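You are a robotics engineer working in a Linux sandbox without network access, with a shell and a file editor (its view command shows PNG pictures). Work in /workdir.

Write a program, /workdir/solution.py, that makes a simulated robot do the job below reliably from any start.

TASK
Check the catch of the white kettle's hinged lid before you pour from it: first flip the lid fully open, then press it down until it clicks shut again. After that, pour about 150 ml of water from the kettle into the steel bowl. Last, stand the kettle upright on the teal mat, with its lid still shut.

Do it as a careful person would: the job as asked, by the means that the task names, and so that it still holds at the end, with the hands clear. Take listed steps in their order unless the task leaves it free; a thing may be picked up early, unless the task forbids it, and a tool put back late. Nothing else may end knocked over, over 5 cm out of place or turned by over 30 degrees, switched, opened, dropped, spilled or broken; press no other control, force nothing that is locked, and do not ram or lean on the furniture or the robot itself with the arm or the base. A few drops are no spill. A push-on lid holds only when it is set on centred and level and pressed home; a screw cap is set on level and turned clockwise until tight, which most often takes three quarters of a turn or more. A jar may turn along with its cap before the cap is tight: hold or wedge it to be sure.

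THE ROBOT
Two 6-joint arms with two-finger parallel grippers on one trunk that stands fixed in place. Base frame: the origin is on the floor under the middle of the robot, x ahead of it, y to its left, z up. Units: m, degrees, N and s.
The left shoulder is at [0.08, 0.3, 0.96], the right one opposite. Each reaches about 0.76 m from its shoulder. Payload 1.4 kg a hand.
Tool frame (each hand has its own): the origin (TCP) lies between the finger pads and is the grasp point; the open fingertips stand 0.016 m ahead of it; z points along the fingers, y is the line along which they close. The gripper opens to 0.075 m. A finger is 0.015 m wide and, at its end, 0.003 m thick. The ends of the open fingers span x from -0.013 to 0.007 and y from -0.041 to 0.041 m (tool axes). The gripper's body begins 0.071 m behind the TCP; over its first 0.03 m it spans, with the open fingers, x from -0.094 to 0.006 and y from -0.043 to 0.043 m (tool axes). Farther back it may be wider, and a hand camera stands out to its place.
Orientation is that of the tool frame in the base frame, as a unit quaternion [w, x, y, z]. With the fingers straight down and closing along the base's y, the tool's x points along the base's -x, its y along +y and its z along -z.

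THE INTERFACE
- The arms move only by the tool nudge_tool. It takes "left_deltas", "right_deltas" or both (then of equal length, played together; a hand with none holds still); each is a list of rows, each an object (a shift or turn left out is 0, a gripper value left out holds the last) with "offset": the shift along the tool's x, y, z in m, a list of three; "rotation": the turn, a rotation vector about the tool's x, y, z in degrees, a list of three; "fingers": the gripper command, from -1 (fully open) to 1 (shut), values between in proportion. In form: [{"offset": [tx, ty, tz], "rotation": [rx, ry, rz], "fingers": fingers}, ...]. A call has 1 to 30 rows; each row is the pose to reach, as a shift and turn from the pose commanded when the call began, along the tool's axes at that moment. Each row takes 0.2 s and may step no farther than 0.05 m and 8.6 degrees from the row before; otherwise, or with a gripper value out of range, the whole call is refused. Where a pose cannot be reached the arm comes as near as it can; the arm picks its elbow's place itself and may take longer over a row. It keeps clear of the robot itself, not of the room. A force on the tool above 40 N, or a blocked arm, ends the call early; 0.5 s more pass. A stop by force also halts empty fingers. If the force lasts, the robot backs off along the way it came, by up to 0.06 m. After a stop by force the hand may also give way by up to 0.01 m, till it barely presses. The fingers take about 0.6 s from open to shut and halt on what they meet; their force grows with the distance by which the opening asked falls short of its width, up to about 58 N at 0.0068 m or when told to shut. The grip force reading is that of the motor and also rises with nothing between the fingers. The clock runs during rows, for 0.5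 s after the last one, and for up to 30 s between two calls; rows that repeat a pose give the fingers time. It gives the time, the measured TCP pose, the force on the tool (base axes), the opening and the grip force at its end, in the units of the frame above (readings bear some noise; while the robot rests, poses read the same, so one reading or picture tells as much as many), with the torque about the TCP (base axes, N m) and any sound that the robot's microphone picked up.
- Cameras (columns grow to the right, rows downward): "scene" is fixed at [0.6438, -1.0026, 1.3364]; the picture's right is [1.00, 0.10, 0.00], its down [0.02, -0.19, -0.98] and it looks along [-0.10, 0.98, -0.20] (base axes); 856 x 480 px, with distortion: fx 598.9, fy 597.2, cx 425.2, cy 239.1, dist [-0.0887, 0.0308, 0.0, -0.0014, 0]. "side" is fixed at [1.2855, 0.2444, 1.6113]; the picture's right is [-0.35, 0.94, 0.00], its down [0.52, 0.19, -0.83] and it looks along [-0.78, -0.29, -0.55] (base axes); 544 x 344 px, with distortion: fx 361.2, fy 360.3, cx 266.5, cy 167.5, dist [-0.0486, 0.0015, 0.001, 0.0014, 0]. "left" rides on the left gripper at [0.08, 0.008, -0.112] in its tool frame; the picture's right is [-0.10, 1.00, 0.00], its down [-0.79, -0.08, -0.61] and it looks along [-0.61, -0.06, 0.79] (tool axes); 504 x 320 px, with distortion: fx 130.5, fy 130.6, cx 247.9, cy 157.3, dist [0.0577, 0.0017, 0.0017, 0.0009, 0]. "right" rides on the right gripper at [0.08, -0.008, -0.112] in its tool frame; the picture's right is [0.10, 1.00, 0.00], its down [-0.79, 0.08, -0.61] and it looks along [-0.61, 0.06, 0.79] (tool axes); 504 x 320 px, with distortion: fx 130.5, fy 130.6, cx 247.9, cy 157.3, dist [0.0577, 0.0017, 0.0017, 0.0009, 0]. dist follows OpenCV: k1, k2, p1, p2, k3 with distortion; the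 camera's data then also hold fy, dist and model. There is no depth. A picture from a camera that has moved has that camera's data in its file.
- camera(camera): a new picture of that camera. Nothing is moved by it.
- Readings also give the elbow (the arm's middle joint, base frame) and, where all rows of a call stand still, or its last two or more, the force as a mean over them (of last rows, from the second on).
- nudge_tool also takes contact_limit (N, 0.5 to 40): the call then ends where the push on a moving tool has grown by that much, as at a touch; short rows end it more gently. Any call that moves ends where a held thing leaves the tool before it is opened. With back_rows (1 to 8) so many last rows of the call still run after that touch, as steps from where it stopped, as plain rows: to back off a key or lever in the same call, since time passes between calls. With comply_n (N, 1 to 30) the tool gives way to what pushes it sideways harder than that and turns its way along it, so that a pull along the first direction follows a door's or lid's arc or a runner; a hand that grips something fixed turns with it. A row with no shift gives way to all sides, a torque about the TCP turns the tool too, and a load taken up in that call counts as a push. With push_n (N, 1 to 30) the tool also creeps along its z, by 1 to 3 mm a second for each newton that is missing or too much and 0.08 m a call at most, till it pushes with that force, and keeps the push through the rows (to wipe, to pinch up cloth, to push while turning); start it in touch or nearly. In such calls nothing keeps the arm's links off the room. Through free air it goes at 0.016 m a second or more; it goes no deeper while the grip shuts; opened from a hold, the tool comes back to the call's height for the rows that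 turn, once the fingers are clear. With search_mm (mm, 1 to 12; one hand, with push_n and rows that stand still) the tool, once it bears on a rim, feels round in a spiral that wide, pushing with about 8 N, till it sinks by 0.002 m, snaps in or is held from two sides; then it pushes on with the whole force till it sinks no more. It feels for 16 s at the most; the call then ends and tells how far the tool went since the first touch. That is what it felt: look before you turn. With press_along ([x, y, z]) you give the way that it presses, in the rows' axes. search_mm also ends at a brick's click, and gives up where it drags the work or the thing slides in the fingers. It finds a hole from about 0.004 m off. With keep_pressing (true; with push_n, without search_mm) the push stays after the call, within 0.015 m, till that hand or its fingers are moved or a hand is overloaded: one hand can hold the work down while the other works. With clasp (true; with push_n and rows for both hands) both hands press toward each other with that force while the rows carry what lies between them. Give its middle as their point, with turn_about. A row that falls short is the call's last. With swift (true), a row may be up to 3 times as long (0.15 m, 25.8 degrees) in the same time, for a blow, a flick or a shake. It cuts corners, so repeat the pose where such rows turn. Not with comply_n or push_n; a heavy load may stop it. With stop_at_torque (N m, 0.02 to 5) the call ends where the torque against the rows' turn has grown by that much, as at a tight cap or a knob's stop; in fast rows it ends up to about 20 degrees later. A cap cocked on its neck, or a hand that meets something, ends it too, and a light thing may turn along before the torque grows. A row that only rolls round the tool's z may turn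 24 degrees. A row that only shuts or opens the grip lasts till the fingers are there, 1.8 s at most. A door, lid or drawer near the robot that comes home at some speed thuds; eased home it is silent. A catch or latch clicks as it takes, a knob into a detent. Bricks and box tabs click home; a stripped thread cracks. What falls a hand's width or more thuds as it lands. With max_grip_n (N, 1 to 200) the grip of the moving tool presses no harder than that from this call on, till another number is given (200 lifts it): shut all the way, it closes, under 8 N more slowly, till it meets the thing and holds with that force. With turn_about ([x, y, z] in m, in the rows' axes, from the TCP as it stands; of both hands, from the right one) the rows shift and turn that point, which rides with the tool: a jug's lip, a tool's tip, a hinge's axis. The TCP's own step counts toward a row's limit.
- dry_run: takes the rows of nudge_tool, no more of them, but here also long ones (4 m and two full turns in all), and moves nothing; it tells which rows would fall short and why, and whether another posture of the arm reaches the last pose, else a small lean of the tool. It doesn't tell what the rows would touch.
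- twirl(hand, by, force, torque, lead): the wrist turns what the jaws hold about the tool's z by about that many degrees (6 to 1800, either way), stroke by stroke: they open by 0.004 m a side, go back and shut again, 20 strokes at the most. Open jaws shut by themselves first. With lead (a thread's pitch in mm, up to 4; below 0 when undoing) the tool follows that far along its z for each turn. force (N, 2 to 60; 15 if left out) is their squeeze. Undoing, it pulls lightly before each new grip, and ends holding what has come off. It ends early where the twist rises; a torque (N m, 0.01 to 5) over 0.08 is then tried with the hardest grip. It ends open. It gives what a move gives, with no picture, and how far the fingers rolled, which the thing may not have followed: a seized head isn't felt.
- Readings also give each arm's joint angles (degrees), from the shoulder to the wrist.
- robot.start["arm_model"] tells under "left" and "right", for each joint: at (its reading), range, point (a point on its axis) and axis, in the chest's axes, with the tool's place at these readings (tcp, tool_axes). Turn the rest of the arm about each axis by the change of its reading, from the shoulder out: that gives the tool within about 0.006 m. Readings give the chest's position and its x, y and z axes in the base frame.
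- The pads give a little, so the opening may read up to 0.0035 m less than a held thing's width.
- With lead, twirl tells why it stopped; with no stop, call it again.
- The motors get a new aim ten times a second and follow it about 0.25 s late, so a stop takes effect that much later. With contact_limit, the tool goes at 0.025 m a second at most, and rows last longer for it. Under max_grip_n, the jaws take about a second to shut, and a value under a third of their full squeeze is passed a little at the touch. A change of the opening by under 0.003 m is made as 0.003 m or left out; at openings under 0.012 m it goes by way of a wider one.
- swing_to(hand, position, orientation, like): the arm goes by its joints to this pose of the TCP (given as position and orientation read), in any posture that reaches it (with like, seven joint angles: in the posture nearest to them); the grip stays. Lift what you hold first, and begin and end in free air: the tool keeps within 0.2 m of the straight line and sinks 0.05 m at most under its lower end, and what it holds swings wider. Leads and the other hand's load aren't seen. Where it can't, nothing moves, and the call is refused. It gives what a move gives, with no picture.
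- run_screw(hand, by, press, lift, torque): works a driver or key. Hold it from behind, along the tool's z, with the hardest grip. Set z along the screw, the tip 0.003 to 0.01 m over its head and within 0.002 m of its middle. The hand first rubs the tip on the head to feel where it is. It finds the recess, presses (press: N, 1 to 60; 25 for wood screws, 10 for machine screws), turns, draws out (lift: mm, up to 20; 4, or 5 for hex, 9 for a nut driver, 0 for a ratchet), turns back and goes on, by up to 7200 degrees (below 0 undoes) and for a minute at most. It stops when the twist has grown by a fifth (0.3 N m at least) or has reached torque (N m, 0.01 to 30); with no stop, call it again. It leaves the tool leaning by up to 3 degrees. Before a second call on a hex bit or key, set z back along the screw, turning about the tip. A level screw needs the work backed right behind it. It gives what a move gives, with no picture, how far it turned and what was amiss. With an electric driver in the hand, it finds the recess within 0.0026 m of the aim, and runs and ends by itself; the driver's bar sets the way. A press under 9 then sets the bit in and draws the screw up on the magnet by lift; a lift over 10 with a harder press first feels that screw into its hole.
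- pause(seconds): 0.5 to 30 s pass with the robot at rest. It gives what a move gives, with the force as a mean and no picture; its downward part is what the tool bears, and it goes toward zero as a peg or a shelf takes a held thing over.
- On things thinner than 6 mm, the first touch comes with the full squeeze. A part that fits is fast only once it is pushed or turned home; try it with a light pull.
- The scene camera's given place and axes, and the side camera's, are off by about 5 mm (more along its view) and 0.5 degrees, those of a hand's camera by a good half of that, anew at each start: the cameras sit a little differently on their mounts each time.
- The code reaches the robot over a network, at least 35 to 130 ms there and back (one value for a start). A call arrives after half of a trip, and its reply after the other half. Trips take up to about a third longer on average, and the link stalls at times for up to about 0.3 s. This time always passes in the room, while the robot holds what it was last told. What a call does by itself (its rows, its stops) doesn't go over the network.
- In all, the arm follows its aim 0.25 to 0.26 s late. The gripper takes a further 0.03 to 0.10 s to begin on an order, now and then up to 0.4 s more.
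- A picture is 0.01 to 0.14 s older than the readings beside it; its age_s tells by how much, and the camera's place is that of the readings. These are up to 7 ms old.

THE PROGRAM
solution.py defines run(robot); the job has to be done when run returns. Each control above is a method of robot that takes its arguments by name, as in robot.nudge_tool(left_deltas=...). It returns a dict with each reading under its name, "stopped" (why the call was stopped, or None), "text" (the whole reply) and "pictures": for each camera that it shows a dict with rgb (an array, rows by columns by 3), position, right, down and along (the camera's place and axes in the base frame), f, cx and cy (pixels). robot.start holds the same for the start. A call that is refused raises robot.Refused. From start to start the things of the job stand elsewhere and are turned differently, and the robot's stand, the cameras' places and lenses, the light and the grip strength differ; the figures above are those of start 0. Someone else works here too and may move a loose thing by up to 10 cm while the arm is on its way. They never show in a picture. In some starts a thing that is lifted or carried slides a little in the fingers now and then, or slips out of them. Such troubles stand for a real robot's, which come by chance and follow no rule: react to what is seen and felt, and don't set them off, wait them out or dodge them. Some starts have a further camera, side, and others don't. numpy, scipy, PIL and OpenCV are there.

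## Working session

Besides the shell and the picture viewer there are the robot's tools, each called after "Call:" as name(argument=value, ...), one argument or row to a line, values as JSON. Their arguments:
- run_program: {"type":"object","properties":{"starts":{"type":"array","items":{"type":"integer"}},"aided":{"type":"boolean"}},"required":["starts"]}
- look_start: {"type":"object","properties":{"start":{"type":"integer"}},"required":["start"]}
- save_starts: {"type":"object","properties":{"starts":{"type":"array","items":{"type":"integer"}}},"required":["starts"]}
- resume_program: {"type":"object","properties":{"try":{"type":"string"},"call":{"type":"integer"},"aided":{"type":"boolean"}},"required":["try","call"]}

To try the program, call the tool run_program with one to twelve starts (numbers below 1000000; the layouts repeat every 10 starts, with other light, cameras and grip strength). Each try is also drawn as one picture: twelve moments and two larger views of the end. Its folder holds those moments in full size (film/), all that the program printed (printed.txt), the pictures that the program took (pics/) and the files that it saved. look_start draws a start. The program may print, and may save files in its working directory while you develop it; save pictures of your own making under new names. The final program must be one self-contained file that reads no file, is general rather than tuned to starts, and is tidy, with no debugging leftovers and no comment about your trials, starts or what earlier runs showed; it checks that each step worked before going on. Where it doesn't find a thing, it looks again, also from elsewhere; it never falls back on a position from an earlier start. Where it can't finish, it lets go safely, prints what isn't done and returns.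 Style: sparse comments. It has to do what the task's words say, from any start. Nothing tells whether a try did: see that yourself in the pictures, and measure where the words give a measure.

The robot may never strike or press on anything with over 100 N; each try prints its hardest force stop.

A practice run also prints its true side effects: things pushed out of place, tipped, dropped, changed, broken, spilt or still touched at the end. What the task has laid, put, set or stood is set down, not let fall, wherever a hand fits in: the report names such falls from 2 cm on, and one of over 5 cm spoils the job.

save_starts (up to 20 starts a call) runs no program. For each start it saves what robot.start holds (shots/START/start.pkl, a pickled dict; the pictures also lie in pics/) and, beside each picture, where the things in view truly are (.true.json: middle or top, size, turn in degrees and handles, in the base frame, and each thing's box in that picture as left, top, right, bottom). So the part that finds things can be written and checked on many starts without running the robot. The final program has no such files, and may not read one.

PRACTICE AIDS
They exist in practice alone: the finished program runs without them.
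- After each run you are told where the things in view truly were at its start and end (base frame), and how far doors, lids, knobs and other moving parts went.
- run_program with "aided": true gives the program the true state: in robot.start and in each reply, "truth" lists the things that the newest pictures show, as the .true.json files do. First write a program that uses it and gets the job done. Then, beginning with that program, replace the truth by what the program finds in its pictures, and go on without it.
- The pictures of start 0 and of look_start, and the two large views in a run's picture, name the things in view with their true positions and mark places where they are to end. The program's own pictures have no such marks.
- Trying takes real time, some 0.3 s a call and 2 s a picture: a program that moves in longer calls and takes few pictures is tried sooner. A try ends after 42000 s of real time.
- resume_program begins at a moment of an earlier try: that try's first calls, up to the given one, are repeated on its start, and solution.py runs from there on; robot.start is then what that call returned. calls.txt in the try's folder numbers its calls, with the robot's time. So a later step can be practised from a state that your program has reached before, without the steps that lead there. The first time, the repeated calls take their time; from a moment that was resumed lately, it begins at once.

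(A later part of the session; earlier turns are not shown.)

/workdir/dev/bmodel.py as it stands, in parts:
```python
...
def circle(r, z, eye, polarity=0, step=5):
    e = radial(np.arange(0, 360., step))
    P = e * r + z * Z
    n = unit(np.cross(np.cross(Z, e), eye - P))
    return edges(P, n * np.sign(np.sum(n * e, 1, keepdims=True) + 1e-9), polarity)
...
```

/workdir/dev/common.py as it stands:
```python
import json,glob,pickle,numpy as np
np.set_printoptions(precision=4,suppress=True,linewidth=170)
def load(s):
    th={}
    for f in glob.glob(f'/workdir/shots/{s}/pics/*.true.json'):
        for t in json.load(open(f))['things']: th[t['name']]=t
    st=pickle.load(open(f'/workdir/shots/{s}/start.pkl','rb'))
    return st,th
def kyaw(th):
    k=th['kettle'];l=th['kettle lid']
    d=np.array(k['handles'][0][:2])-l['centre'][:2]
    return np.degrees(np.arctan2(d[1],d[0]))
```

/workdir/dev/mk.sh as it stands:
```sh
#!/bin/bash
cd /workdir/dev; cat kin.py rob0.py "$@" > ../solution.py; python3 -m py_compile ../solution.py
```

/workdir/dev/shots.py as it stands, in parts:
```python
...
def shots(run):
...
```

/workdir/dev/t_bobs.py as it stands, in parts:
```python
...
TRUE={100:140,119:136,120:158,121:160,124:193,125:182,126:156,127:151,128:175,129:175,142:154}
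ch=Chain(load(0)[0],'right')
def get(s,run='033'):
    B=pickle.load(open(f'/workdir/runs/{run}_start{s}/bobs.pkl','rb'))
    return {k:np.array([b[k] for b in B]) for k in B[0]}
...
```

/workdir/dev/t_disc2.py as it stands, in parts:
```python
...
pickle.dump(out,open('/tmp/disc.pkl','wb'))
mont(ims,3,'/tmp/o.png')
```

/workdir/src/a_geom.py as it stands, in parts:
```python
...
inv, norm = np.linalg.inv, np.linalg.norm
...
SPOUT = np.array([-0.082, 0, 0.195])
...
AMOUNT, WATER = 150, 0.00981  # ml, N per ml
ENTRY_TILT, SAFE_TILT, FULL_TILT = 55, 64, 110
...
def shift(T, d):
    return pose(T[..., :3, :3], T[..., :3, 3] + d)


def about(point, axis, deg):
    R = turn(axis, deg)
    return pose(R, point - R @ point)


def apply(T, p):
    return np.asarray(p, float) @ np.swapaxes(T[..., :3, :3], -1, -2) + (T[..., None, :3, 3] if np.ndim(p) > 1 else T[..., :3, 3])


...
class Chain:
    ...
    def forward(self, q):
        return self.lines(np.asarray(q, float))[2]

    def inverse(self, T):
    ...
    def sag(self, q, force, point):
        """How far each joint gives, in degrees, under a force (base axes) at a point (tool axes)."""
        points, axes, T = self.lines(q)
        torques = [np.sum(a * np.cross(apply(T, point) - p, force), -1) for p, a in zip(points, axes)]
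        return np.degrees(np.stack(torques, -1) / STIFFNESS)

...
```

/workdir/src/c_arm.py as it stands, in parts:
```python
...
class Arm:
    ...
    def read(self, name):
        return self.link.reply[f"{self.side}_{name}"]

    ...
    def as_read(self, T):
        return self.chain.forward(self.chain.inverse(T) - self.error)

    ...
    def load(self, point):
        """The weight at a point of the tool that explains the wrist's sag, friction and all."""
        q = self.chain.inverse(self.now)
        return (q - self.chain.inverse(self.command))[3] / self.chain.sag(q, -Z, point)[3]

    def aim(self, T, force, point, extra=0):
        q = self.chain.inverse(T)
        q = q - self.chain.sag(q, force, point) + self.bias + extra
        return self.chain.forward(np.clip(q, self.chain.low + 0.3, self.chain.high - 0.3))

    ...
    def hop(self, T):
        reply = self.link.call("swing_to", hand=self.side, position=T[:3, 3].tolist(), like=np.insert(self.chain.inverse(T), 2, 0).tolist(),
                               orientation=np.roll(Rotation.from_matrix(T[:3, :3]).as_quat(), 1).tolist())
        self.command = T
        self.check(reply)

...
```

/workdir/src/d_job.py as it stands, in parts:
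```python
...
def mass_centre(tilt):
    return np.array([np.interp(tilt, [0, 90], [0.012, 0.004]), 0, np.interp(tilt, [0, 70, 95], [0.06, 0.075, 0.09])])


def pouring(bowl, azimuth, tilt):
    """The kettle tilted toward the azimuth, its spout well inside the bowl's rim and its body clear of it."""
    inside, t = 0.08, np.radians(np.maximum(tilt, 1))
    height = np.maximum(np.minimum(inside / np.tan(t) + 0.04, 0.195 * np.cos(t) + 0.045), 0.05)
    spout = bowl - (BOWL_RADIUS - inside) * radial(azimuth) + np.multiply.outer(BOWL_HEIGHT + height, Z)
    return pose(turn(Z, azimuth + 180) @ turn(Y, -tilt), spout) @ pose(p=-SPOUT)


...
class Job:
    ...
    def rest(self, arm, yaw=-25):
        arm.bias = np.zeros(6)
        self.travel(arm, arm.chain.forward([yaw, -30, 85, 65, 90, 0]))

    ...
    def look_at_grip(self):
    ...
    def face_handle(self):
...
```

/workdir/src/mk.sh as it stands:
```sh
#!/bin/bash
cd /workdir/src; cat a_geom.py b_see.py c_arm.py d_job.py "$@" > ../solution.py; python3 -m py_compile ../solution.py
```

```bash
cd /workdir/dev; python3 t_bobs.py; cat > t_bobs2.py <<'E'
from t_bobs import *
rows=[]
for s in TRUE:
    D=get(s); q=D['q']; lag=q-D['cmd']; a=slice(0,10); b=slice(-10,None)
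    def loads(H,err=0): return np.array([l/ch.sag(qq+err,-Z,apply(inv(h),mass_centre(64))) for l,qq,h in zip(lag,q,H)])
    out=[]
    for H in (D['held'],[D['held'][0]]*len(q)):
        for err in (0,D['error'][0]):
            L=loads(H,err)[:,3]; W=L[a].mean(); d=(W-L[b].mean())/WATER; out+=[d,d*11/W]
    rows.append([TRUE[s]]+out); print(s,np.round(rows[-1]),'W',W.round(2),'amp',(L[a]*D['side'][a]).mean().round(2),(L[b]*D['side'][b]).mean().round(2),'max',D['tilt'].max().round(1),'err',D['error'][0].round(1),'q',q[0].round())
R=np.array(rows); E=R[:,1:]-R[:,:1]; print('upd, upd ratio, upd err, upd err ratio, const ...');print(E.mean(0),E.std(0))
E
python3 t_bobs2.py
```

```text
100 true 140 upd 138.0 const [217. 157. 142. 319. -94.] err 131.0 | W [11.68 12.19 12.03  6.63 -7.79] q [ 35.  11.  80.   7. 119.  62.] lever [  0. 484. 435. 190. -10.  14.] dcom [-0.5 -0.2 -1. ]
119 true 136 upd 141.0 const [ 163.   -8.  154.   48. 1582.] err 169.0 | W [11.48  9.96  9.67  1.94 62.29] q [25. 14. 73. -2. 64. 65.] lever [  0. 528. 465. 223.  -8.  -4.] dcom [ 0.5  0.3 -3.9]
120 true 158 upd 167.0 const [ 296.  111.  167. -920.  283.] err 156.0 | W [ 12.03  11.45  12.03  -0.62 -19.29] q [ 35.  11.  80.   4. 118.  62.] lever [  0. 492. 441. 195.  -6.  11.] dcom [-0.5 -0.1 -0.3]
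121 true 160 upd 194.0 const [  341.    47.   209. -3900.  1501.] err 210.0 | W [ 12.34  11.18  11.32 -35.13  32.4 ] q [ 37.   9.  83.  -1. 119.  66.] lever [  0. 494. 453. 206.  -1.  -6.] dcom [-0.8 -0.6 -3.6]
124 true 193 upd 203.0 const [  263.   156.   215. 11073.   428.] err 222.0 | W [11.61 11.28 10.87  3.36 12.23] q [ 21.  10.  81.   4. 113.  72.] lever [  0. 507. 463. 218.  -3. -16.] dcom [-1.6 -0.2 -6.7]
125 true 182 upd 175.0 const [296. 157. 175. 328. 261.] err 196.0 | W [11.89 11.03 10.31  2.06  6.67] q [ 44.   4.  85.  -2. 124.  76.] lever [  0. 486. 466. 222.   3. -32.] dcom [-0.1 -0.4 -0.1]
126 true 156 upd 116.0 const [ 268.  191.  125.  364. 1157.] err 135.0 | W [11.73 11.15 10.49  0.11 23.68] q [ 38.   7.  84.  -2. 117.  67.] lever [  0. 495. 464. 218.   2. -13.] dcom [-0.4  0.8 -2.6]
127 true 151 upd 140.0 const [  287.   162.   140.  2290. 13441.] err 147.0 | W [ 12.16  11.81  11.03  -1.32 154.75] q [ 42.   6.  83.   1. 122.  64.] lever [  0. 478. 450. 206.   0.  -2.] dcom [-0.3  0.3 -0.8]
128 true 175 upd 170.0 const [    236.     106.     175. -427530.    1233.] err 183.0 | W [   11.68    10.77    10.7  -3088.11    24.59] q [37. 10. 79.  1. 93. 67.] lever [  0. 524. 476. 231.  -0.  -7.] dcom [-0.1 -0.2 -1.5]
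129 true 175 upd 151.0 const [  184.   229.   151. -4828. 34211.] err 163.0 | W [ 11.38  10.84  10.29 -40.33 197.37] q [28. 20. 65.  1. 71. 66.] lever [  0. 556. 464. 225.  -3.   1.] dcom [-0.6 -0.7 -0.3]
142 true 154 upd 142.0 const [  261.   144.   145. 32412.   448.] err 147.0 | W [11.92 11.22 10.95 43.22  9.16] q [38. 11. 78.  5. 96. 73.] lever [  0. 516. 467. 224.   0. -22.] dcom [-0.   0.2 -0.4]
100 [140. 138. 126. 127. 124. 142. 130. 131. 128.] W 11.28 amp -0.4 -0.39 max 90.7 err [ 0.8 -1.2  0.3 -0.7 -1.5  5.6] q [ 35.  11.  80.   7. 119.  62.]
119 [136. 141. 161. 154. 165. 154. 175. 169. 181.] W 10.25 amp -0.5 -0.55 max 92.8 err [-1.4 -0.   1.4  5.4  1.2 -1.1] q [25. 14. 73. -2. 64. 65.]
120 [158. 167. 153. 157. 150. 167. 153. 156. 150.] W 11.48 amp -0.46 -0.41 max 90.1 err [ 0.8 -1.1  0.9 -0.8 -1.6  4.3] q [ 35.  11.  80.   4. 118.  62.]
121 [160. 194. 188. 194. 189. 209. 203. 210. 203.] W 11.34 amp -0.45 -0.39 max 95.8 err [-0.2 -0.2  0.9 -0.7  0.9  0.6] q [ 37.   9.  83.  -1. 119.  66.]
124 [193. 203. 205. 210. 207. 215. 217. 222. 219.] W 11.14 amp -0.43 -0.44 max 93.6 err [ 0.3 -0.5 -0.   1.3  0.  -3.3] q [ 21.  10.  81.   4. 113.  72.]
125 [182. 175. 186. 195. 192. 175. 187. 196. 193.] W 11.16 amp -0.43 -0.39 max 95.8 err [-0.1  1.9 -0.1  1.2 -0.9 -8.3] q [ 44.   4.  85.  -2. 124.  76.]
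126 [156. 116. 122. 126. 127. 125. 131. 135. 135.] W 10.98 amp -0.52 -0.44 max 92.6 err [-1.9  0.5 -0.5  3.6  2.7  1.4] q [ 38.   7.  84.  -2. 117.  67.]
127 [151. 140. 139. 147. 143. 140. 140. 147. 143.] W 11.29 amp -0.42 -0.44 max 91.7 err [-0.5  0.9  0.4  2.3 -0.5  2.9] q [ 42.   6.  83.   1. 122.  64.]
128 [175. 170. 175. 177. 178. 175. 180. 183. 183.] W 10.97 amp -0.32 -0.39 max 93.9 err [-0.5  1.5 -0.4  1.3  0.8 -0.4] q [37. 10. 79.  1. 93. 67.]
129 [175. 151. 161. 163. 167. 151. 162. 163. 167.] W 10.73 amp -0.5 -0.52 max 92.9 err [-1.1  1.5  0.4  2.8  1.2 -0.4] q [28. 20. 65.  1. 71. 66.]
142 [154. 142. 142. 144. 143. 145. 145. 147. 146.] W 11.04 amp -0.41 -0.37 max 93.4 err [ 0.8 -0.1  0.2  0.1 -0.1 -5.3] q [38. 11. 78.  5. 96. 73.]
upd, upd ratio, upd err, upd err ratio, const ...
[-3.92 -1.85  1.28  0.39  1.71  3.96  7.19  6.36] [18.32 17.49 17.22 17.62 21.37 21.29 20.85 21.63]/workdir/dev/t_bobs.py:15: RuntimeWarning: divide by zero encountered in divide
  def loads(H,err=0): return np.array([l/ch.sag(qq+err,-Z,c) for l,qq,c in zip(lag,q,com(H,D['tilt']*0+64))])
numpy/_core/_methods.py:134: RuntimeWarning: invalid value encountered in reduce
  ret = umr_sum(arr, axis, dtype, out, keepdims, where=where)
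/workdir/dev/t_bobs2.py:5: RuntimeWarning: divide by zero encountered in divide
  def loads(H,err=0): return np.array([l/ch.sag(qq+err,-Z,apply(inv(h),mass_centre(64))) for l,qq,h in zip(lag,q,H)])
```

```bash
cd /workdir/dev; cat > t_bobs3.py <<'E'
from t_bobs import *
import re
rows=[]
for s in TRUE:
    D=get(s); q=D['q']; lag=q-D['cmd']; a=slice(0,10); b=slice(-10,None); err=D['error'][0]
    S=[x for x in pickle.load(open(f'/workdir/runs/033_start{s}/shots.pkl','rb')) if x['tag']=='grip' and x['camera']=='right']
    print(s,'true',TRUE[s])
    for x in S:
        k=[t for t in x['truth'] if t['name']=='kettle']
        if not k or k[0]['tilt']<50: continue
        k=k[0]; lid=[t for t in x['truth'] if t['name']=='kettle lid']
        qq=ch.inverse(x['tool']); T=ch.forward(qq+err); H=inv(x['K'])@x['tool']
        print('   n',x['n'],'tilt',k['tilt'],'true centre in tool',(apply(inv(T),k['centre'])*1000).round(1),'seen',(apply(inv(H),[0.03,0,0.098])*1000).round(1),'handle',(apply(inv(T),k['handles'][0])*1000).round(1),'q',qq.round(1))
E
python3 t_bobs3.py 2>/dev/null
```

```text
100 true 140
   n 142 tilt 55 true centre in tool [-12.3 -96.8 -17.3] seen [ -8.8 -94.8 -14.1] handle [-22.8  -2.8 -22.9] q [ 37.2  18.2  59.4  23.5 121.3  56.9]
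   n 147 tilt 61 true centre in tool [-13.3 -96.5 -17.4] seen [ -9.  -95.1 -13.6] handle [-24.1  -2.2 -23.4] q [ 35.1  10.4  83.    4.3 119.2  61.7]
   n 158 tilt 62 true centre in tool [-14.5 -95.9 -17.4] seen [ -9.2 -95.2 -13.4] handle [-23.9  -1.9 -23. ] q [ 35.1  10.3  83.    4.2 119.2  61.7]
   n 169 tilt 69 true centre in tool [-15.2 -95.3 -17.2] seen [ -9.4 -95.1 -13.3] handle [-24.9  -0.8 -23.3] q [ 32.4   7.1  87.4   1.3 116.3  68. ]
   n 180 tilt 79 true centre in tool [-17.3 -92.8 -17.3] seen [ -9.6 -95.4 -13.4] handle [-26.9   0.7 -23.6] q [ 27.9   2.3  93.7  -3.2 111.7  76.7]
   n 207 tilt 63 true centre in tool [-17.1 -95.9 -17.3] seen [ -9.6 -95.2 -13.7] handle [-26.5  -1.5 -22.4] q [ 34.9   9.6  82.8   2.9 119.4  61.8]
119 true 136
   n 224 tilt 53 true centre in tool [  1.9 -89.6  -0.5] seen [ -0.6 -94.9 -11.5] handle [-7.4  4.9 -4.9] q [27.6 20.8 50.3 19.6 62.2 54.3]
   n 229 tilt 62 true centre in tool [  5.3 -90.7   1.6] seen [ -0.3 -95.1 -11.6] handle [-5.6  3.6 -3.5] q [25.  13.9 76.3 -4.5 63.8 64.7]
   n 240 tilt 62 true centre in tool [  4.1 -90.8   1.2] seen [ -0.5 -95.5 -11.2] handle [-5.6  3.  -2.7] q [25.  13.6 76.7 -4.9 63.6 64.9]
   n 251 tilt 69 true centre in tool [  5.7 -90.5  -0.5] seen [ -0.1 -95.6 -12.7] handle [-4.3  4.1 -5.9] q [21.9 14.6 75.  -5.7 60.5 72.5]
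   n 262 tilt 79 true centre in tool [  4.4 -90.4  -1.5] seen [ -0.1 -94.9 -13.7] handle [-4.6  4.4 -6.3] q [17.4 17.5 72.  -7.8 55.8 83.6]
   n 297 tilt 61 true centre in tool [  3.7 -92.2  -2.1] seen [  0.6 -95.2 -13.9] handle [-6.3  2.8 -6.9] q [24.7 13.2 76.6 -6.2 63.3 65.2]
   n 316 tilt 61 true centre in tool [  3.1 -92.1  -1.4] seen [  0.1 -95.4 -13.8] handle [-6.4  2.1 -7.1] q [24.9 13.1 76.4 -6.4 63.7 65.4]
   n 327 tilt 61 true centre in tool [  3.7 -91.5  -1.6] seen [  0.2 -94.6 -14.1] handle [-5.9  2.7 -7. ] q [24.8 12.9 76.7 -6.7 63.7 65.5]
120 true 158
   n 156 tilt 56 true centre in tool [ -6.9 -91.6 -25.1] seen [ -9.2 -94.8 -17.1] handle [-20.9   2.2 -28.1] q [ 37.1  17.3  62.1  18.3 119.5  55.6]
   n 161 tilt 63 true centre in tool [ -8.6 -91.  -24.1] seen [ -9.4 -95.3 -16.8] handle [-21.4   2.6 -27.4] q [ 35.   10.9  83.    1.4 118.1  62. ]
   n 172 tilt 63 true centre in tool [ -8.3 -90.9 -23.7] seen [ -9.4 -95.5 -16.8] handle [-21.8   2.4 -27. ] q [ 35.   10.8  83.1   1.3 118.2  62. ]
   n 183 tilt 71 true centre in tool [ -9.1 -89.8 -23.9] seen [ -9.5 -95.4 -16.6] handle [-21.6   3.9 -27.2] q [ 32.4   7.5  87.6  -1.9 115.4  68.5]
   n 194 tilt 81 true centre in tool [ -9.7 -87.2 -24.3] seen [ -9.6 -95.1 -16.4] handle [-22.4   6.  -27.1] q [ 27.8   2.9  94.2  -6.8 110.5  77.3]
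   n 221 tilt 65 true centre in tool [-11.5 -90.6 -23.8] seen [ -9.9 -95.3 -16.7] handle [-24.6   3.2 -25.9] q [ 34.6   9.8  83.2  -0.2 117.9  62.3]
121 true 160
   n 142 tilt 53 true centre in tool [  1.2 -86.8 -25.3] seen [ -6.9 -93.  -18.4] handle [ -5.4   7.7 -31.1] q [ 39.   16.1  61.7  18.8 120.6  61.2]
   n 147 tilt 61 true centre in tool [  2.2 -87.4 -24.7] seen [ -6.2 -93.1 -18.8] handle [ -4.2   7.4 -29.7] q [ 36.7   8.9  86.3  -3.6 118.6  65.6]
   n 158 tilt 61 true centre in tool [  1.7 -86.3 -24.6] seen [ -6.3 -93.  -18.8] handle [ -4.6   7.5 -29. ] q [ 36.7   8.6  86.6  -3.4 118.5  65.6]
   n 169 tilt 68 true centre in tool [  2.2 -86.8 -26.5] seen [ -6.1 -92.8 -18.8] handle [ -4.3   7.5 -29.6] q [ 34.1   5.5  90.1  -5.9 116.2  72.2]
   n 180 tilt 78 true centre in tool [  2.4 -88.  -27.4] seen [ -6.7 -92.7 -19. ] handle [ -3.5   6.2 -30.1] q [ 29.8   1.1  96.2  -9.6 112.3  81.4]
   n 191 tilt 88 true centre in tool [  3.1 -87.8 -31.8] seen [ -6.6 -92.9 -21. ] handle [ -2.7   6.1 -32.6] q [ 24.9  -3.   98.9 -11.3 107.9  90.9]
   n 210 tilt 62 true centre in tool [ -0.6 -86.5 -27. ] seen [ -6.8 -93.4 -21.4] handle [ -6.8   7.7 -31.3] q [ 36.3   7.5  86.5  -5.6 118.3  65.8]
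124 true 193
   n 123 tilt 57 true centre in tool [ -1.9 -90.2 -15.6] seen [ -8.8 -92.3 -13.3] handle [-13.4   3.4 -20.5] q [ 23.3  17.   59.7  21.  115.2  67.4]
   n 128 tilt 64 true centre in tool [ -1.5 -93.3 -16.8] seen [ -8.2 -93.6 -13.1] handle [-12.2   1.1 -20.3] q [ 21.1   9.3  83.7   1.3 113.   72.3]
   n 139 tilt 64 true centre in tool [ -2.7 -92.3 -16.2] seen [ -8.5 -93.5 -12.6] handle [-12.5   2.3 -20.8] q [ 21.1   9.2  84.    1.2 113.   72.3]
   n 150 tilt 72 true centre in tool [ -2.6 -92.4 -17.1] seen [ -8.9 -93.5 -12.5] handle [-13.6   2.1 -21.1] q [ 18.    6.2  87.8  -1.8 109.6  78.6]
   n 161 tilt 81 true centre in tool [ -4.  -92.7 -17.4] seen [ -8.8 -93.8 -12.3] handle [-14.    1.7 -21.4] q [ 13.4   2.   93.8  -6.  104.7  87.5]
   n 188 tilt 65 true centre in tool [ -5.3 -91.6 -21.9] seen [-10.1 -93.7 -16.9] handle [-15.3   2.2 -24.2] q [ 20.7   8.3  83.5  -0.9 112.6  72.5]
125 true 182
   n 111 tilt 56 true centre in tool [ -0.6 -90.9 -17.2] seen [ -5.9 -97.8 -16.7] handle [-10.9   3.4 -17.3] q [ 46.5  11.   67.2  12.4 126.8  69.3]
   n 116 tilt 64 true centre in tool [  0.9 -93.4 -16. ] seen [ -5.6 -98.3 -17.1] handle [ -9.1   0.4 -15.7] q [ 44.1   4.2  88.6  -4.4 124.6  75.6]
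   n 127 tilt 64 true centre in tool [  0.4 -93.8 -16.6] seen [ -5.6 -98.3 -17.2] handle [ -9.7  -0.1 -15.2] q [ 44.1   4.   88.8  -4.5 124.5  75.6]
   n 138 tilt 71 true centre in tool [  1.  -95.2 -16.5] seen [ -5.5 -98.6 -17.1] handle [ -9.1  -1.4 -15.5] q [ 41.7   0.3  93.2  -7.3 122.2  81.8]
   n 149 tilt 81 true centre in tool [  0.5 -95.6 -16.3] seen [ -5.1 -98.7 -17.1] handle [ -9.3  -2.  -15.6] q [ 37.6  -5.1 100.3 -12.  118.4  90. ]
   n 168 tilt 69 true centre in tool [ -1.6 -94.  -16.1] seen [ -5.6 -98.5 -17.2] handle [-11.6   0.8 -15.3] q [ 43.    1.   90.9  -8.  123.6  77.9]
   n 179 tilt 66 true centre in tool [ -2.1 -94.3 -15.7] seen [ -5.7 -98.6 -16.9] handle [-10.9  -0.1 -14.6] q [ 43.8   3.1  88.2  -6.3 124.5  76.1]
126 true 156
   n 125 tilt 56 true centre in tool [ 23.  -81.4 -26.9] seen [ -3.2 -94.7 -16.6] handle [ 12.9  13.2 -25.3] q [ 39.9  15.2  60.4  19.1 117.3  62.6]
   n 130 tilt 64 true centre in tool [ 23.3 -86.1 -27.4] seen [ -3.1 -94.7 -17.4] handle [ 12.5   8.5 -24.8] q [ 38.1   6.8  86.8  -4.5 117.   66.6]
   n 141 tilt 64 true centre in tool [ 22.9 -85.4 -27.5] seen [ -3.1 -94.5 -17.5] handle [ 12.5   8.3 -24.9] q [ 38.    6.5  87.   -4.5 116.9  66.6]
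   n 152 tilt 71 true centre in tool [ 23.6 -89.1 -27.2] seen [ -3.2 -94.7 -17.5] handle [ 13.4   4.7 -24. ] q [ 35.2   3.4  90.6  -6.4 113.9  73.5]
   n 163 tilt 81 true centre in tool [ 23.7 -92.2 -27.5] seen [ -3.7 -93.8 -17.7] handle [ 12.7   2.2 -23.8] q [ 30.9  -1.3  97.  -10.4 109.9  82.3]
   n 190 tilt 65 true centre in tool [ 20.3 -86.3 -26.3] seen [ -3.9 -94.2 -17.7] handle [  9.9   8.4 -23.6] q [ 37.7   5.7  86.3  -5.6 116.8  67.2]
127 true 151
   n 123 tilt 55 true centre in tool [ -4.9 -89.3 -12.9] seen [ -7.2 -96.8 -15.6] handle [-17.    4.3 -17.9] q [ 43.9  12.8  65.   14.6 123.3  57.1]
   n 128 tilt 63 true centre in tool [ -3.8 -91.3 -12.5] seen [ -6.9 -97.  -15.8] handle [-15.3   2.6 -16.9] q [ 41.9   5.9  86.3  -1.8 122.2  64.3]
   n 139 tilt 63 true centre in tool [ -4.3 -91.  -12.7] seen [ -7.  -97.1 -15.9] handle [-15.4   2.9 -16.8] q [ 41.8   5.7  86.7  -2.2 122.   64.3]
   n 150 tilt 71 true centre in tool [ -3.9 -91.9 -12.6] seen [ -7.  -97.  -15.9] handle [-15.8   1.7 -16.5] q [ 39.1   2.   91.4  -5.1 119.1  70.8]
   n 161 tilt 81 true centre in tool [ -4.7 -92.  -13.1] seen [ -6.5 -97.3 -15.5] handle [-16.1   2.4 -16.3] q [ 34.9  -3.3  98.   -9.4 115.3  79.3]
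   n 188 tilt 65 true centre in tool [ -6.  -91.3 -12.4] seen [ -7.3 -96.7 -15.9] handle [-17.4   2.7 -16.2] q [ 41.4   4.8  86.4  -3.2 121.7  64.7]
128 true 175
   n 120 tilt 55 true centre in tool [ -3.5 -91.5 -13.4] seen [-11.5 -91.3 -13. ] handle [-13.5   2.6 -19.2] q [40.5 14.1 65.1 12.2 96.2 58.6]
   n 125 tilt 63 true centre in tool [ -2.2 -92.7 -13.4] seen [-10.2 -90.7 -13. ] handle [-11.4   1.5 -18.1] q [37.4 10.3 82.5 -2.  93.1 66.8]
   n 136 tilt 63 true centre in tool [ -2.  -93.4 -13.2] seen [-10.1 -90.8 -13.2] handle [-11.2   0.8 -17.7] q [37.2 10.  82.9 -2.3 92.9 66.7]
   n 147 tilt 70 true centre in tool [ -1.3 -93.4 -13.3] seen [-10.5 -91.  -13.3] handle [-11.3   0.7 -17.8] q [34.2  8.9 84.9 -5.1 89.6 73.7]
   n 158 tilt 81 true centre in tool [ -1.2 -94.6 -13.3] seen [-10.1 -91.3 -13.4] handle [-11.   -0.  -16.9] q [29.3  7.3 88.1 -8.7 84.8 83.9]
   n 185 tilt 64 true centre in tool [ -4.8 -92.5 -13. ] seen [-10.3 -90.7 -13.4] handle [-13.5   1.7 -18.4] q [37.   9.3 82.2 -3.4 92.5 67. ]
   n 196 tilt 85 true centre in tool [ -2.7 -94.5 -12.9] seen [-10.2 -91.5 -13.7] handle [-13.   -0.  -17.4] q [ 27.3   5.9  87.6 -11.3  82.4  88.2]
   n 207 tilt 64 true centre in tool [ -4.1 -92.9 -13.2] seen [-10.2 -90.7 -13.9] handle [-13.6   1.  -18. ] q [36.9  9.3 82.4 -4.3 92.3 67. ]
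129 true 175
   n 118 tilt 55 true centre in tool [ -7.1 -91.8  -9.6] seen [-13.  -95.2 -19.7] handle [-19.4   1.7  -6.6] q [30.8 23.7 50.2 14.5 74.1 56.8]
   n 123 tilt 64 true centre in tool [ -6.3 -95.5  -7.8] seen [-11.3 -97.  -18.9] handle [-18.3  -1.3  -4.4] q [27.6 20.5 69.1 -1.7 71.3 66.4]
   n 134 tilt 64 true centre in tool [ -5.6 -94.2  -7.1] seen [-11.3 -97.4 -18.6] handle [-17.9  -1.2  -4. ] q [27.5 20.2 69.3 -1.8 71.1 66.3]
   n 145 tilt 72 true centre in tool [ -7.1 -95.1  -7.6] seen [-12.  -97.  -19.2] handle [-19.2  -0.8  -4. ] q [24.6 20.4 69.7 -3.9 67.9 74.7]
   n 156 tilt 82 true centre in tool [ -8.  -95.5  -6.5] seen [-11.5 -98.  -18.7] handle [-19.7  -1.3  -2.6] q [20.2 21.4 69.4 -8.4 63.7 85.9]
   n 183 tilt 64 true centre in tool [ -9.5 -95.8  -8.8] seen [-12.2 -97.7 -18.2] handle [-20.5  -1.4  -4.5] q [27.2 19.5 68.6 -3.4 70.3 67.1]
142 true 154
   n 104 tilt 55 true centre in tool [ -3.2 -93.1 -11.6] seen [ -5.9 -95.5 -14.2] handle [-11.9   0.9 -19.8] q [41.7 15.2 62.3 17.8 99.5 64.6]
   n 109 tilt 63 true centre in tool [ -3.4 -94.4 -11.7] seen [ -5.8 -95.2 -14.1] handle [-11.6  -0.4 -19.9] q [38.1 10.5 81.7  2.3 95.6 72.6]
   n 120 tilt 63 true centre in tool [ -3.7 -94.5 -11.6] seen [ -6.1 -95.  -14.1] handle [-12.5  -0.7 -19.1] q [38.2 10.2 81.7  2.6 95.7 72.6]
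   n 131 tilt 71 true centre in tool [ -4.3 -95.  -12. ] seen [ -6.  -95.1 -14.3] handle [-12.6  -1.  -19.8] q [34.8  8.7 84.3 -0.1 92.  79.7]
   n 142 tilt 81 true centre in tool [ -5.3 -95.2 -13.2] seen [ -6.1 -95.3 -14.5] handle [-13.1  -0.5 -20.2] q [29.5  6.7 87.8 -4.  86.4 89.5]
   n 169 tilt 64 true centre in tool [ -5.9 -93.8 -12.1] seen [ -5.7 -94.9 -14.1] handle [-14.3  -0.1 -19.7] q [37.7  9.4 81.4  1.1 95.2 73.1]
```

```bash
cd /workdir/src; cat > x_exp3.py <<'E'
ENTRY_TILT = SAFE_TILT = 45
def check_lid(self):
    self.face_handle(); self.rest(self.left)
Job.check_lid = check_lid
def dose(self, azimuth, wanted):
    arm = self.holder; C = arm.command; B = []
    def rec(tag, side, tilt=45):
        B.append(dict(tag=tag, side=side, q=arm.chain.inverse(arm.now), cmd=arm.chain.inverse(arm.command), held=self.held, error=arm.error, tilt=tilt, joints=arm.read('joint angles'), t=self.link.time, force=arm.read('wrist_force'), moment=arm.read('moment')))
    for tag in (0, 1):
        for off in np.arange(0, 0.0501, 0.0015):
            for side in (1, -1):
                arm.hop(shift(C, (off + 0.007 * side) * Z)); rec(tag, side)
    self.look_at_grip()
    for k, tilt in enumerate(np.arange(20, 45.1, 0.7)):
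        side = (-1) ** k
        arm.goal, arm.point = arm.as_read(shift(pouring(self.bowl, azimuth, 45) @ about(SPOUT, Y, 45 - tilt), 0.07 * Z) @ self.held), apply(inv(self.held), mass_centre(tilt))
        arm.hop(shift(arm.aim(arm.goal, arm.force, arm.point), 0.007 * side * Z)); rec(2, side, tilt)
    pickle.dump(B, open('bobs.pkl', 'wb')); raise SystemExit
Job.dose = dose
E
./mk.sh x_log.py x_exp3.py
```

```text
(no output)
```

Call:
run_program(
  starts=[119,121,126,142,103,129],
  aided=true,
)

```text
start 119: the program ran to its end; ended at 214 s after 244 calls; force stops 0; side effects: kettle tipped; kettle is still touched; picture: runs/038_start119/film.png
truly, at the start (base frame, m): kettle lid middle [0.5, 0.165, 1.099], turned to -0.0 degrees (shut 0.0, open 82.0); kettle middle [0.476, 0.151, 0.998], turned -150.0 degrees; steel mixing bowl middle [0.647, -0.166, 0.962], turned 154.0 degrees; silicone mat middle [0.7, 0.171, 0.903], turned -90.0 degrees; kettle switch middle [0.406, 0.222, 0.922], turned to -0.0 degrees (shut 0.0, open 14.0); silicone spatula middle [0.468, -0.581, 0.906], turned -90.0 degrees; medium glass beaker middle [0.701, 0.35, 0.947], turned -102.0 degrees
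truly, at the end (base frame, m): kettle lid middle [0.591, -0.063, 1.258], turned to -0.0 degrees (shut 0.0, open 82.0); kettle middle [0.529, 0.003, 1.206], turned 135.0 degrees; steel mixing bowl middle [0.647, -0.166, 0.962], turned 154.0 degrees; silicone mat middle [0.7, 0.171, 0.903], turned -90.0 degrees; kettle switch middle [0.549, 0.121, 1.17], turned to -0.0 degrees (shut 0.0, open 14.0)
truly, parts that move: kettle lid turns from 0 (shut) to 82 (open) degrees: -0 at the start, -0 to -0 on the way, -0 at the end; kettle switch turns from 0 (shut) to 14 (open) degrees: -0 at the start, -0 to -0 on the way, -0 at the end

start 121: the program ran to its end; ended at 233 s after 270 calls; force stops 0; side effects: kettle tipped; kettle is still touched; picture: runs/038_start121/film.png
truly, at the start (base frame, m): kettle lid middle [0.472, 0.164, 1.099], turned to -0.0 degrees (shut 0.0, open 82.0); kettle middle [0.491, 0.144, 0.998], turned -45.0 degrees; steel mixing bowl middle [0.498, -0.234, 0.962], turned -78.0 degrees; silicone mat middle [0.7, 0.044, 0.903], turned -90.0 degrees; silicone spatula middle [0.468, -0.531, 0.906], turned -90.0 degrees; kettle switch middle [0.44, 0.058, 0.922], turned to -0.0 degrees (shut 0.0, open 14.0); medium glass beaker middle [0.701, 0.223, 0.947], turned -102.0 degrees; rinsing beaker middle [0.724, 0.35, 0.963], turned -82.0 degrees; cream jar lid middle [0.665, -0.55, 0.949], turned -80.0 degrees
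truly, at the end (base frame, m): kettle lid middle [0.487, -0.128, 1.271], turned to -0.0 degrees (shut 0.0, open 82.0); kettle middle [0.46, -0.043, 1.216], turned 108.0 degrees; steel mixing bowl middle [0.498, -0.234, 0.962], turned -78.0 degrees; silicone mat middle [0.7, 0.044, 0.903], turned -90.0 degrees; kettle switch middle [0.531, 0.052, 1.176], turned to -0.0 degrees (shut 0.0, open 14.0)
truly, parts that move: kettle lid turns from 0 (shut) to 82 (open) degrees: -0 at the start, -0 to -0 on the way, -0 at the end; kettle switch turns from 0 (shut) to 14 (open) degrees: -0 at the start, -0 to -0 on the way, -0 at the end

start 126: the program ran to its end; ended at 302 s after 316 calls; force stops 0; side effects: kettle tipped; kettle is still touched; picture: runs/038_start126/film.png
truly, at the start (base frame, m): kettle lid middle [0.543, 0.227, 1.099], turned to -0.0 degrees (shut 0.0, open 82.0); kettle middle [0.542, 0.199, 0.998], turned -90.0 degrees; steel mixing bowl middle [0.478, -0.252, 0.962], turned -101.0 degrees; silicone mat middle [0.754, 0.14, 0.903], turned -175.0 degrees; kettle switch middle [0.446, 0.174, 0.922], turned to -0.0 degrees (shut 0.0, open 14.0); silicone spatula middle [0.468, -0.581, 0.906], turned -90.0 degrees; medium glass beaker middle [0.701, 0.315, 0.947], turned -102.0 degrees; rinsing beaker middle [0.724, 0.442, 0.963], turned -82.0 degrees
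truly, at the end (base frame, m): kettle lid middle [0.486, -0.122, 1.263], turned to -0.0 degrees (shut 0.0, open 82.0); kettle middle [0.483, -0.033, 1.207], turned 98.0 degrees; steel mixing bowl middle [0.478, -0.252, 0.962], turned -101.0 degrees; silicone mat middle [0.754, 0.14, 0.903], turned -175.0 degrees; kettle switch middle [0.575, 0.044, 1.174], turned to -0.0 degrees (shut 0.0, open 14.0)
truly, parts that move: kettle lid turns from 0 (shut) to 82 (open) degrees: -0 at the start, -0 to -0 on the way, -0 at the end; kettle switch turns from 0 (shut) to 14 (open) degrees: -0 at the start, -0 to -0 on the way, -0 at the end
Trying again: the kettle has slid in the fingers.

start 142: the program ran to its end; ended at 195 s after 223 calls; force stops 0; side effects: kettle tipped; kettle is still touched; picture: runs/038_start142/film.png
truly, at the start (base frame, m): kettle lid middle [0.484, 0.241, 1.099], turned to -0.0 degrees (shut 0.0, open 82.0); kettle middle [0.456, 0.24, 0.998], turned -177.0 degrees; steel mixing bowl middle [0.546, -0.155, 0.962], turned -142.0 degrees; silicone mat middle [0.713, 0.143, 0.903], turned 102.0 degrees; silicone spatula middle [0.468, -0.481, 0.906], turned -90.0 degrees; kettle switch middle [0.427, 0.336, 0.922], turned to -0.0 degrees (shut 0.0, open 14.0); cream jar lid middle [0.665, -0.5, 0.949], turned -80.0 degrees; cream jar middle [0.665, -0.5, 0.926], turned -80.0 degrees; cream jar lid middle [0.645, -0.625, 0.949], turned -60.0 degrees
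truly, at the end (base frame, m): kettle lid middle [0.504, -0.045, 1.268], turned to -0.0 degrees (shut 0.0, open 82.0); kettle middle [0.467, 0.036, 1.212], turned 119.0 degrees; steel mixing bowl middle [0.546, -0.155, 0.962], turned -142.0 degrees; silicone mat middle [0.713, 0.143, 0.903], turned 102.0 degrees; kettle switch middle [0.524, 0.142, 1.177], turned to -0.0 degrees (shut 0.0, open 14.0)
truly, parts that move: kettle lid turns from 0 (shut) to 82 (open) degrees: -0 at the start, -0 to -0 on the way, -0 at the end; kettle switch turns from 0 (shut) to 14 (open) degrees: -0 at the start, -0 to -0 on the way, -0 at the end

start 103: the program ran to its end; ended at 194 s after 222 calls; force stops 0; side effects: kettle tipped; kettle is still touched; picture: runs/038_start103/film.png
truly, at the start (base frame, m): kettle lid middle [0.448, 0.152, 1.099], turned to -0.0 degrees (shut 0.0, open 82.0); kettle middle [0.42, 0.159, 0.998], turned 167.0 degrees; steel mixing bowl middle [0.582, -0.218, 0.962], turned 85.0 degrees; silicone mat middle [0.743, 0.044, 0.903], turned -3.0 degrees; kettle switch middle [0.419, 0.259, 0.922], turned to -0.0 degrees (shut 0.0, open 14.0); silicone spatula middle [0.468, -0.531, 0.906], turned -90.0 degrees; medium glass beaker middle [0.701, 0.248, 0.947], turned -102.0 degrees; rinsing beaker middle [0.724, 0.375, 0.963], turned -82.0 degrees; cream jar lid middle [0.665, -0.55, 0.949], turned -80.0 degrees
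truly, at the end (base frame, m): kettle lid middle [0.552, -0.1, 1.265], turned to -0.0 degrees (shut 0.0, open 82.0); kettle middle [0.52, -0.017, 1.211], turned 116.0 degrees; steel mixing bowl middle [0.582, -0.218, 0.962], turned 85.0 degrees; silicone mat middle [0.743, 0.044, 0.903], turned -3.0 degrees; kettle switch middle [0.583, 0.086, 1.177], turned to -0.0 degrees (shut 0.0, open 14.0); medium glass beaker middle [0.701, 0.248, 0.947], turned -102.0 degrees
truly, parts that move: kettle lid turns from 0 (shut) to 82 (open) degrees: -0 at the start, -0 to -0 on the way, -0 at the end; kettle switch turns from 0 (shut) to 14 (open) degrees: -0 at the start, -0 to -0 on the way, -0 at the end

start 129: the program ran to its end; ended at 212 s after 245 calls; force stops 0; side effects: kettle tipped; kettle is still touched; picture: runs/038_start129/film.png
truly, at the start (base frame, m): kettle lid middle [0.5, 0.165, 1.099], turned to -0.0 degrees (shut 0.0, open 82.0); kettle middle [0.476, 0.151, 0.998], turned -150.0 degrees; steel mixing bowl middle [0.647, -0.166, 0.962], turned 154.0 degrees; silicone mat middle [0.7, 0.171, 0.903], turned -90.0 degrees; kettle switch middle [0.406, 0.222, 0.922], turned to -0.0 degrees (shut 0.0, open 14.0); silicone spatula middle [0.468, -0.581, 0.906], turned -90.0 degrees; medium glass beaker middle [0.701, 0.35, 0.947], turned -102.0 degrees
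truly, at the end (base frame, m): kettle lid middle [0.61, -0.059, 1.248], turned to -0.0 degrees (shut 0.0, open 82.0); kettle middle [0.562, 0.017, 1.195], turned 122.0 degrees; steel mixing bowl middle [0.647, -0.166, 0.962], turned 154.0 degrees; silicone mat middle [0.7, 0.171, 0.903], turned -90.0 degrees; kettle switch middle [0.605, 0.128, 1.156], turned to -0.0 degrees (shut 0.0, open 14.0); medium glass beaker middle [0.701, 0.35, 0.947], turned -102.0 degrees
truly, parts that move: kettle lid turns from 0 (shut) to 82 (open) degrees: -0 at the start, -0 to -0 on the way, -0 at the end; kettle switch turns from 0 (shut) to 14 (open) degrees: -0 at the start, -0 to -0 on the way, -0 at the end
```

```bash
cd /workdir/dev; grep -n "grip\|TROUBLE" ../runs/038_start126/log.txt | cut -c1-220 | head -12; cat > t_fric.py <<'E'
from t_bobs import *
import matplotlib; matplotlib.use('Agg'); import matplotlib.pyplot as plt
S=[119,121,126,142,103,129]
fig,ax=plt.subplots(6,3,figsize=(18,18))
for i,s in enumerate(S):
    D=get(s,'038'); q=D['q']; lag=q-D['cmd']; err=D['error'][0]
    L=np.array([l/ch.sag(qq+err,-Z,apply(inv(h),mass_centre(t))) for l,qq,h,t in zip(lag,q,D['held'],D['tilt'])])
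    for tag,c in ((0,'r'),(1,'b'),(2,'g')):
        for side,m in ((1,'^-'),(-1,'v-')):
            k=(D['tag']==tag)&(D['side']==side)
            ax[i,0 if tag<2 else 2].plot(q[k,3],L[k,3],c+m,ms=3)
            if tag<2: ax[i,1].plot(q[k,2],L[k,2],c+m,ms=3)
    ax[i,0].set_title(f'{s} wrist'); ax[i,1].set_title('elbow'); ax[i,2].set_title('wrist, ramp')
plt.tight_layout(); plt.savefig('/tmp/o.png',dpi=70)
E
python3 t_fric.py 2>&1 | grep -v Warn | tail -3
```

```text
57:[  83.0   165 #75]   grip r 0.74 0.0209 held [ 0.125 -0.013  0.091] [ 0.01 -0.97 -0.26] com [ 0.0057 -0.1173 -0.0105] K [0.476 0.225 0.918] up [-0.05 -0.05  1.00] W 11  lid -0.0 [0.471, 0.211, 1.099] yaw 160.0 tilt 0 
60:[  83.0   167 #76]   grip r 0.76 0.0209 held [ 0.125 -0.012  0.091] [ 0.01 -0.97 -0.25] com [ 0.0056 -0.1172 -0.0108] K [0.485 0.208 0.900] up [-0.01 -0.01  1.00] W 11  lid -0.0 [0.471, 0.211, 1.099] yaw 160.0 tilt 0 
63:[  89.5   182 #84]   grip r 0.77 0.0216 held [ 0.123 -0.009  0.112] [ 0.01 -0.99 -0.17] com [ 0.0282 -0.1166 -0.0042] K [0.485 0.201 0.927] up [0.02 0.09 1.00] W 11  lid -0.0 [0.474, 0.226, 1.117] yaw 160.0 tilt 6 foo
64:[  89.5   182 #84] TROUBLE in check_grip the kettle has slid in the fingers best 0.77  lid -0.0 [0.474, 0.226, 1.117] yaw 160.0 tilt 6 foot 0.91
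65:[  89.5   182 #84] TROUBLE in lift the kettle has slid in the fingers best 0.77  lid -0.0 [0.474, 0.226, 1.117] yaw 160.0 tilt 6 foot 0.91
66:[  89.5   182 #84] TROUBLE in pour the kettle has slid in the fingers best 0.77  lid -0.0 [0.474, 0.226, 1.117] yaw 160.0 tilt 6 foot 0.91
69:[  89.5   184 #85]   grip r 0.77 0.0216 held [ 0.123 -0.008  0.113] [ 0.01 -0.99 -0.17] com [ 0.0286 -0.1166 -0.0038] K [0.486 0.202 0.926] up [0.02 0.09 1.00] W 11  lid -0.0 [0.474, 0.226, 1.117] yaw 160.0 tilt 6 foo
92:[ 122.6   249 #115]   grip r 0.76 0.0209 held [ 0.125 -0.011  0.091] [ 0.02 -0.96 -0.26] com [ 0.0051 -0.1180 -0.0094] K [0.486 0.217 0.899] up [-0.01 -0.01  1.00] W 11  lid -0.0 [0.471, 0.221, 1.099] yaw 157.0 tilt 0
95:[ 122.6   250 #116]   grip r 0.75 0.0209 held [ 0.125 -0.010  0.091] [ 0.02 -0.96 -0.26] com [ 0.0050 -0.1179 -0.0094] K [0.481 0.219 0.900] up [-0.01 -0.01  1.00] W 11  lid -0.0 [0.471, 0.221, 1.099] yaw 157.0 tilt 0
98:[ 129.1   266 #124]   grip r 0.78 0.0209 held [ 0.125 -0.010  0.091] [ 0.03 -0.97 -0.25] com [ 0.0071 -0.1171 -0.0095] K [0.483 0.221 0.947] up [-0.00  0.00  1.00] W 11  lid -0.0 [0.472, 0.227, 1.137] yaw 158.0 tilt 1
101:[ 132.0   276 #130]   grip r 0.76 0.0209 held [ 0.125 -0.009  0.091] [ 0.03 -0.97 -0.26] com [ 0.0065 -0.1176 -0.0095] K [0.459 0.185 1.057] up [-0.01 -0.01  1.00] W 11  lid -0.0 [0.448, 0.189, 1.248] yaw 158.0 tilt 
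104:[ 140.6   299 #142]   grip r 0.73 0.0209 held [ 0.127 -0.007  0.090] [ 0.05 -0.97 -0.23] com [ 0.0079 -0.1193 -0.0103] K [ 0.486 -0.003  1.114] up [ 0.02 -0.73  0.69] W 11  lid -0.0 [0.482, -0.133, 1.254] yaw 93.0 ti
    import matplotlib; matplotlib.use('Agg'); import matplotlib.pyplot as plt
    ^^^^^^^^^^^^^^^^^
ModuleNotFoundError: No module named 'matplotlib'
```

```bash
cd /workdir/dev; cat > pl.py <<'E'
import cv2, numpy as np
COL=dict(r=(0,0,220),b=(220,0,0),g=(0,150,0),k=(0,0,0),m=(200,0,200),c=(180,160,0))
def panel(curves,title='',w=520,h=260):
    im=np.full((h,w,3),255,np.uint8); xs=np.concatenate([c[0] for c in curves]); ys=np.concatenate([c[1] for c in curves])
    x0,x1,y0,y1=xs.min(),xs.max()+1e-9,ys.min(),ys.max()+1e-9
    P=lambda x,y:(int(45+(x-x0)/(x1-x0)*(w-55)),int(h-20-(y-y0)/(y1-y0)*(h-40)))
    def ticks(a,b):
        s=10**np.floor(np.log10((b-a)/3)); s*=[1,2,5,10][int(np.searchsorted([1.5,3.5,7.5],(b-a)/5/s))]; return np.arange(np.ceil(a/s)*s,b,s)
    for t in ticks(x0,x1): cv2.line(im,P(t,y0),P(t,y1),(225,225,225)); cv2.putText(im,f'{t:.4g}',(P(t,y0)[0]-8,h-5),0,0.38,(0,0,0))
    for t in ticks(y0,y1): cv2.line(im,P(x0,t),P(x1,t),(225,225,225)); cv2.putText(im,f'{t:.4g}',(2,P(x0,t)[1]+4),0,0.38,(0,0,0))
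    for x,y,c in curves:
        pts=[P(a,b) for a,b in zip(x,y)]
        if '-' in c: cv2.polylines(im,[np.array(pts)],False,COL[c[0]],1,cv2.LINE_AA)
        for p in pts: cv2.circle(im,p,2,COL[c[0]],-1)
    cv2.putText(im,title,(50,13),0,0.45,(0,0,0)); return im
def save(rows,path='/tmp/o.png'): cv2.imwrite(path,np.vstack([np.hstack(r) for r in rows]))
E
cat > t_fric.py <<'E'
from t_bobs import *
from pl import *
rows=[]
for i,s in enumerate([119,121,126,142,103,129]):
    D=get(s,'038'); q=D['q']; lag=q-D['cmd']; err=D['error'][0]
    L=np.array([l/ch.sag(qq+err,-Z,apply(inv(h),mass_centre(t))) for l,qq,h,t in zip(lag,q,D['held'],D['tilt'])])
    C=[[],[],[]]
    for tag,c in ((0,'r-'),(1,'b-'),(2,'g-')):
        for side in (1,-1):
            k=(D['tag']==tag)&(D['side']==side)
            C[0 if tag<2 else 2].append((q[k,3],L[k,3],c))
            if tag<2: C[1].append((q[k,2],L[k,2],c))
    rows.append([panel(c,f'{s} {t}') for c,t in zip(C,('wrist','elbow','wrist ramp'))])
save(rows)
E
python3 t_fric.py 2>&1 | grep -v Warn | tail -3
```

```text
  L=np.array([l/ch.sag(qq+err,-Z,apply(inv(h),mass_centre(t))) for l,qq,h,t in zip(lag,q,D['held'],D['tilt'])])
```

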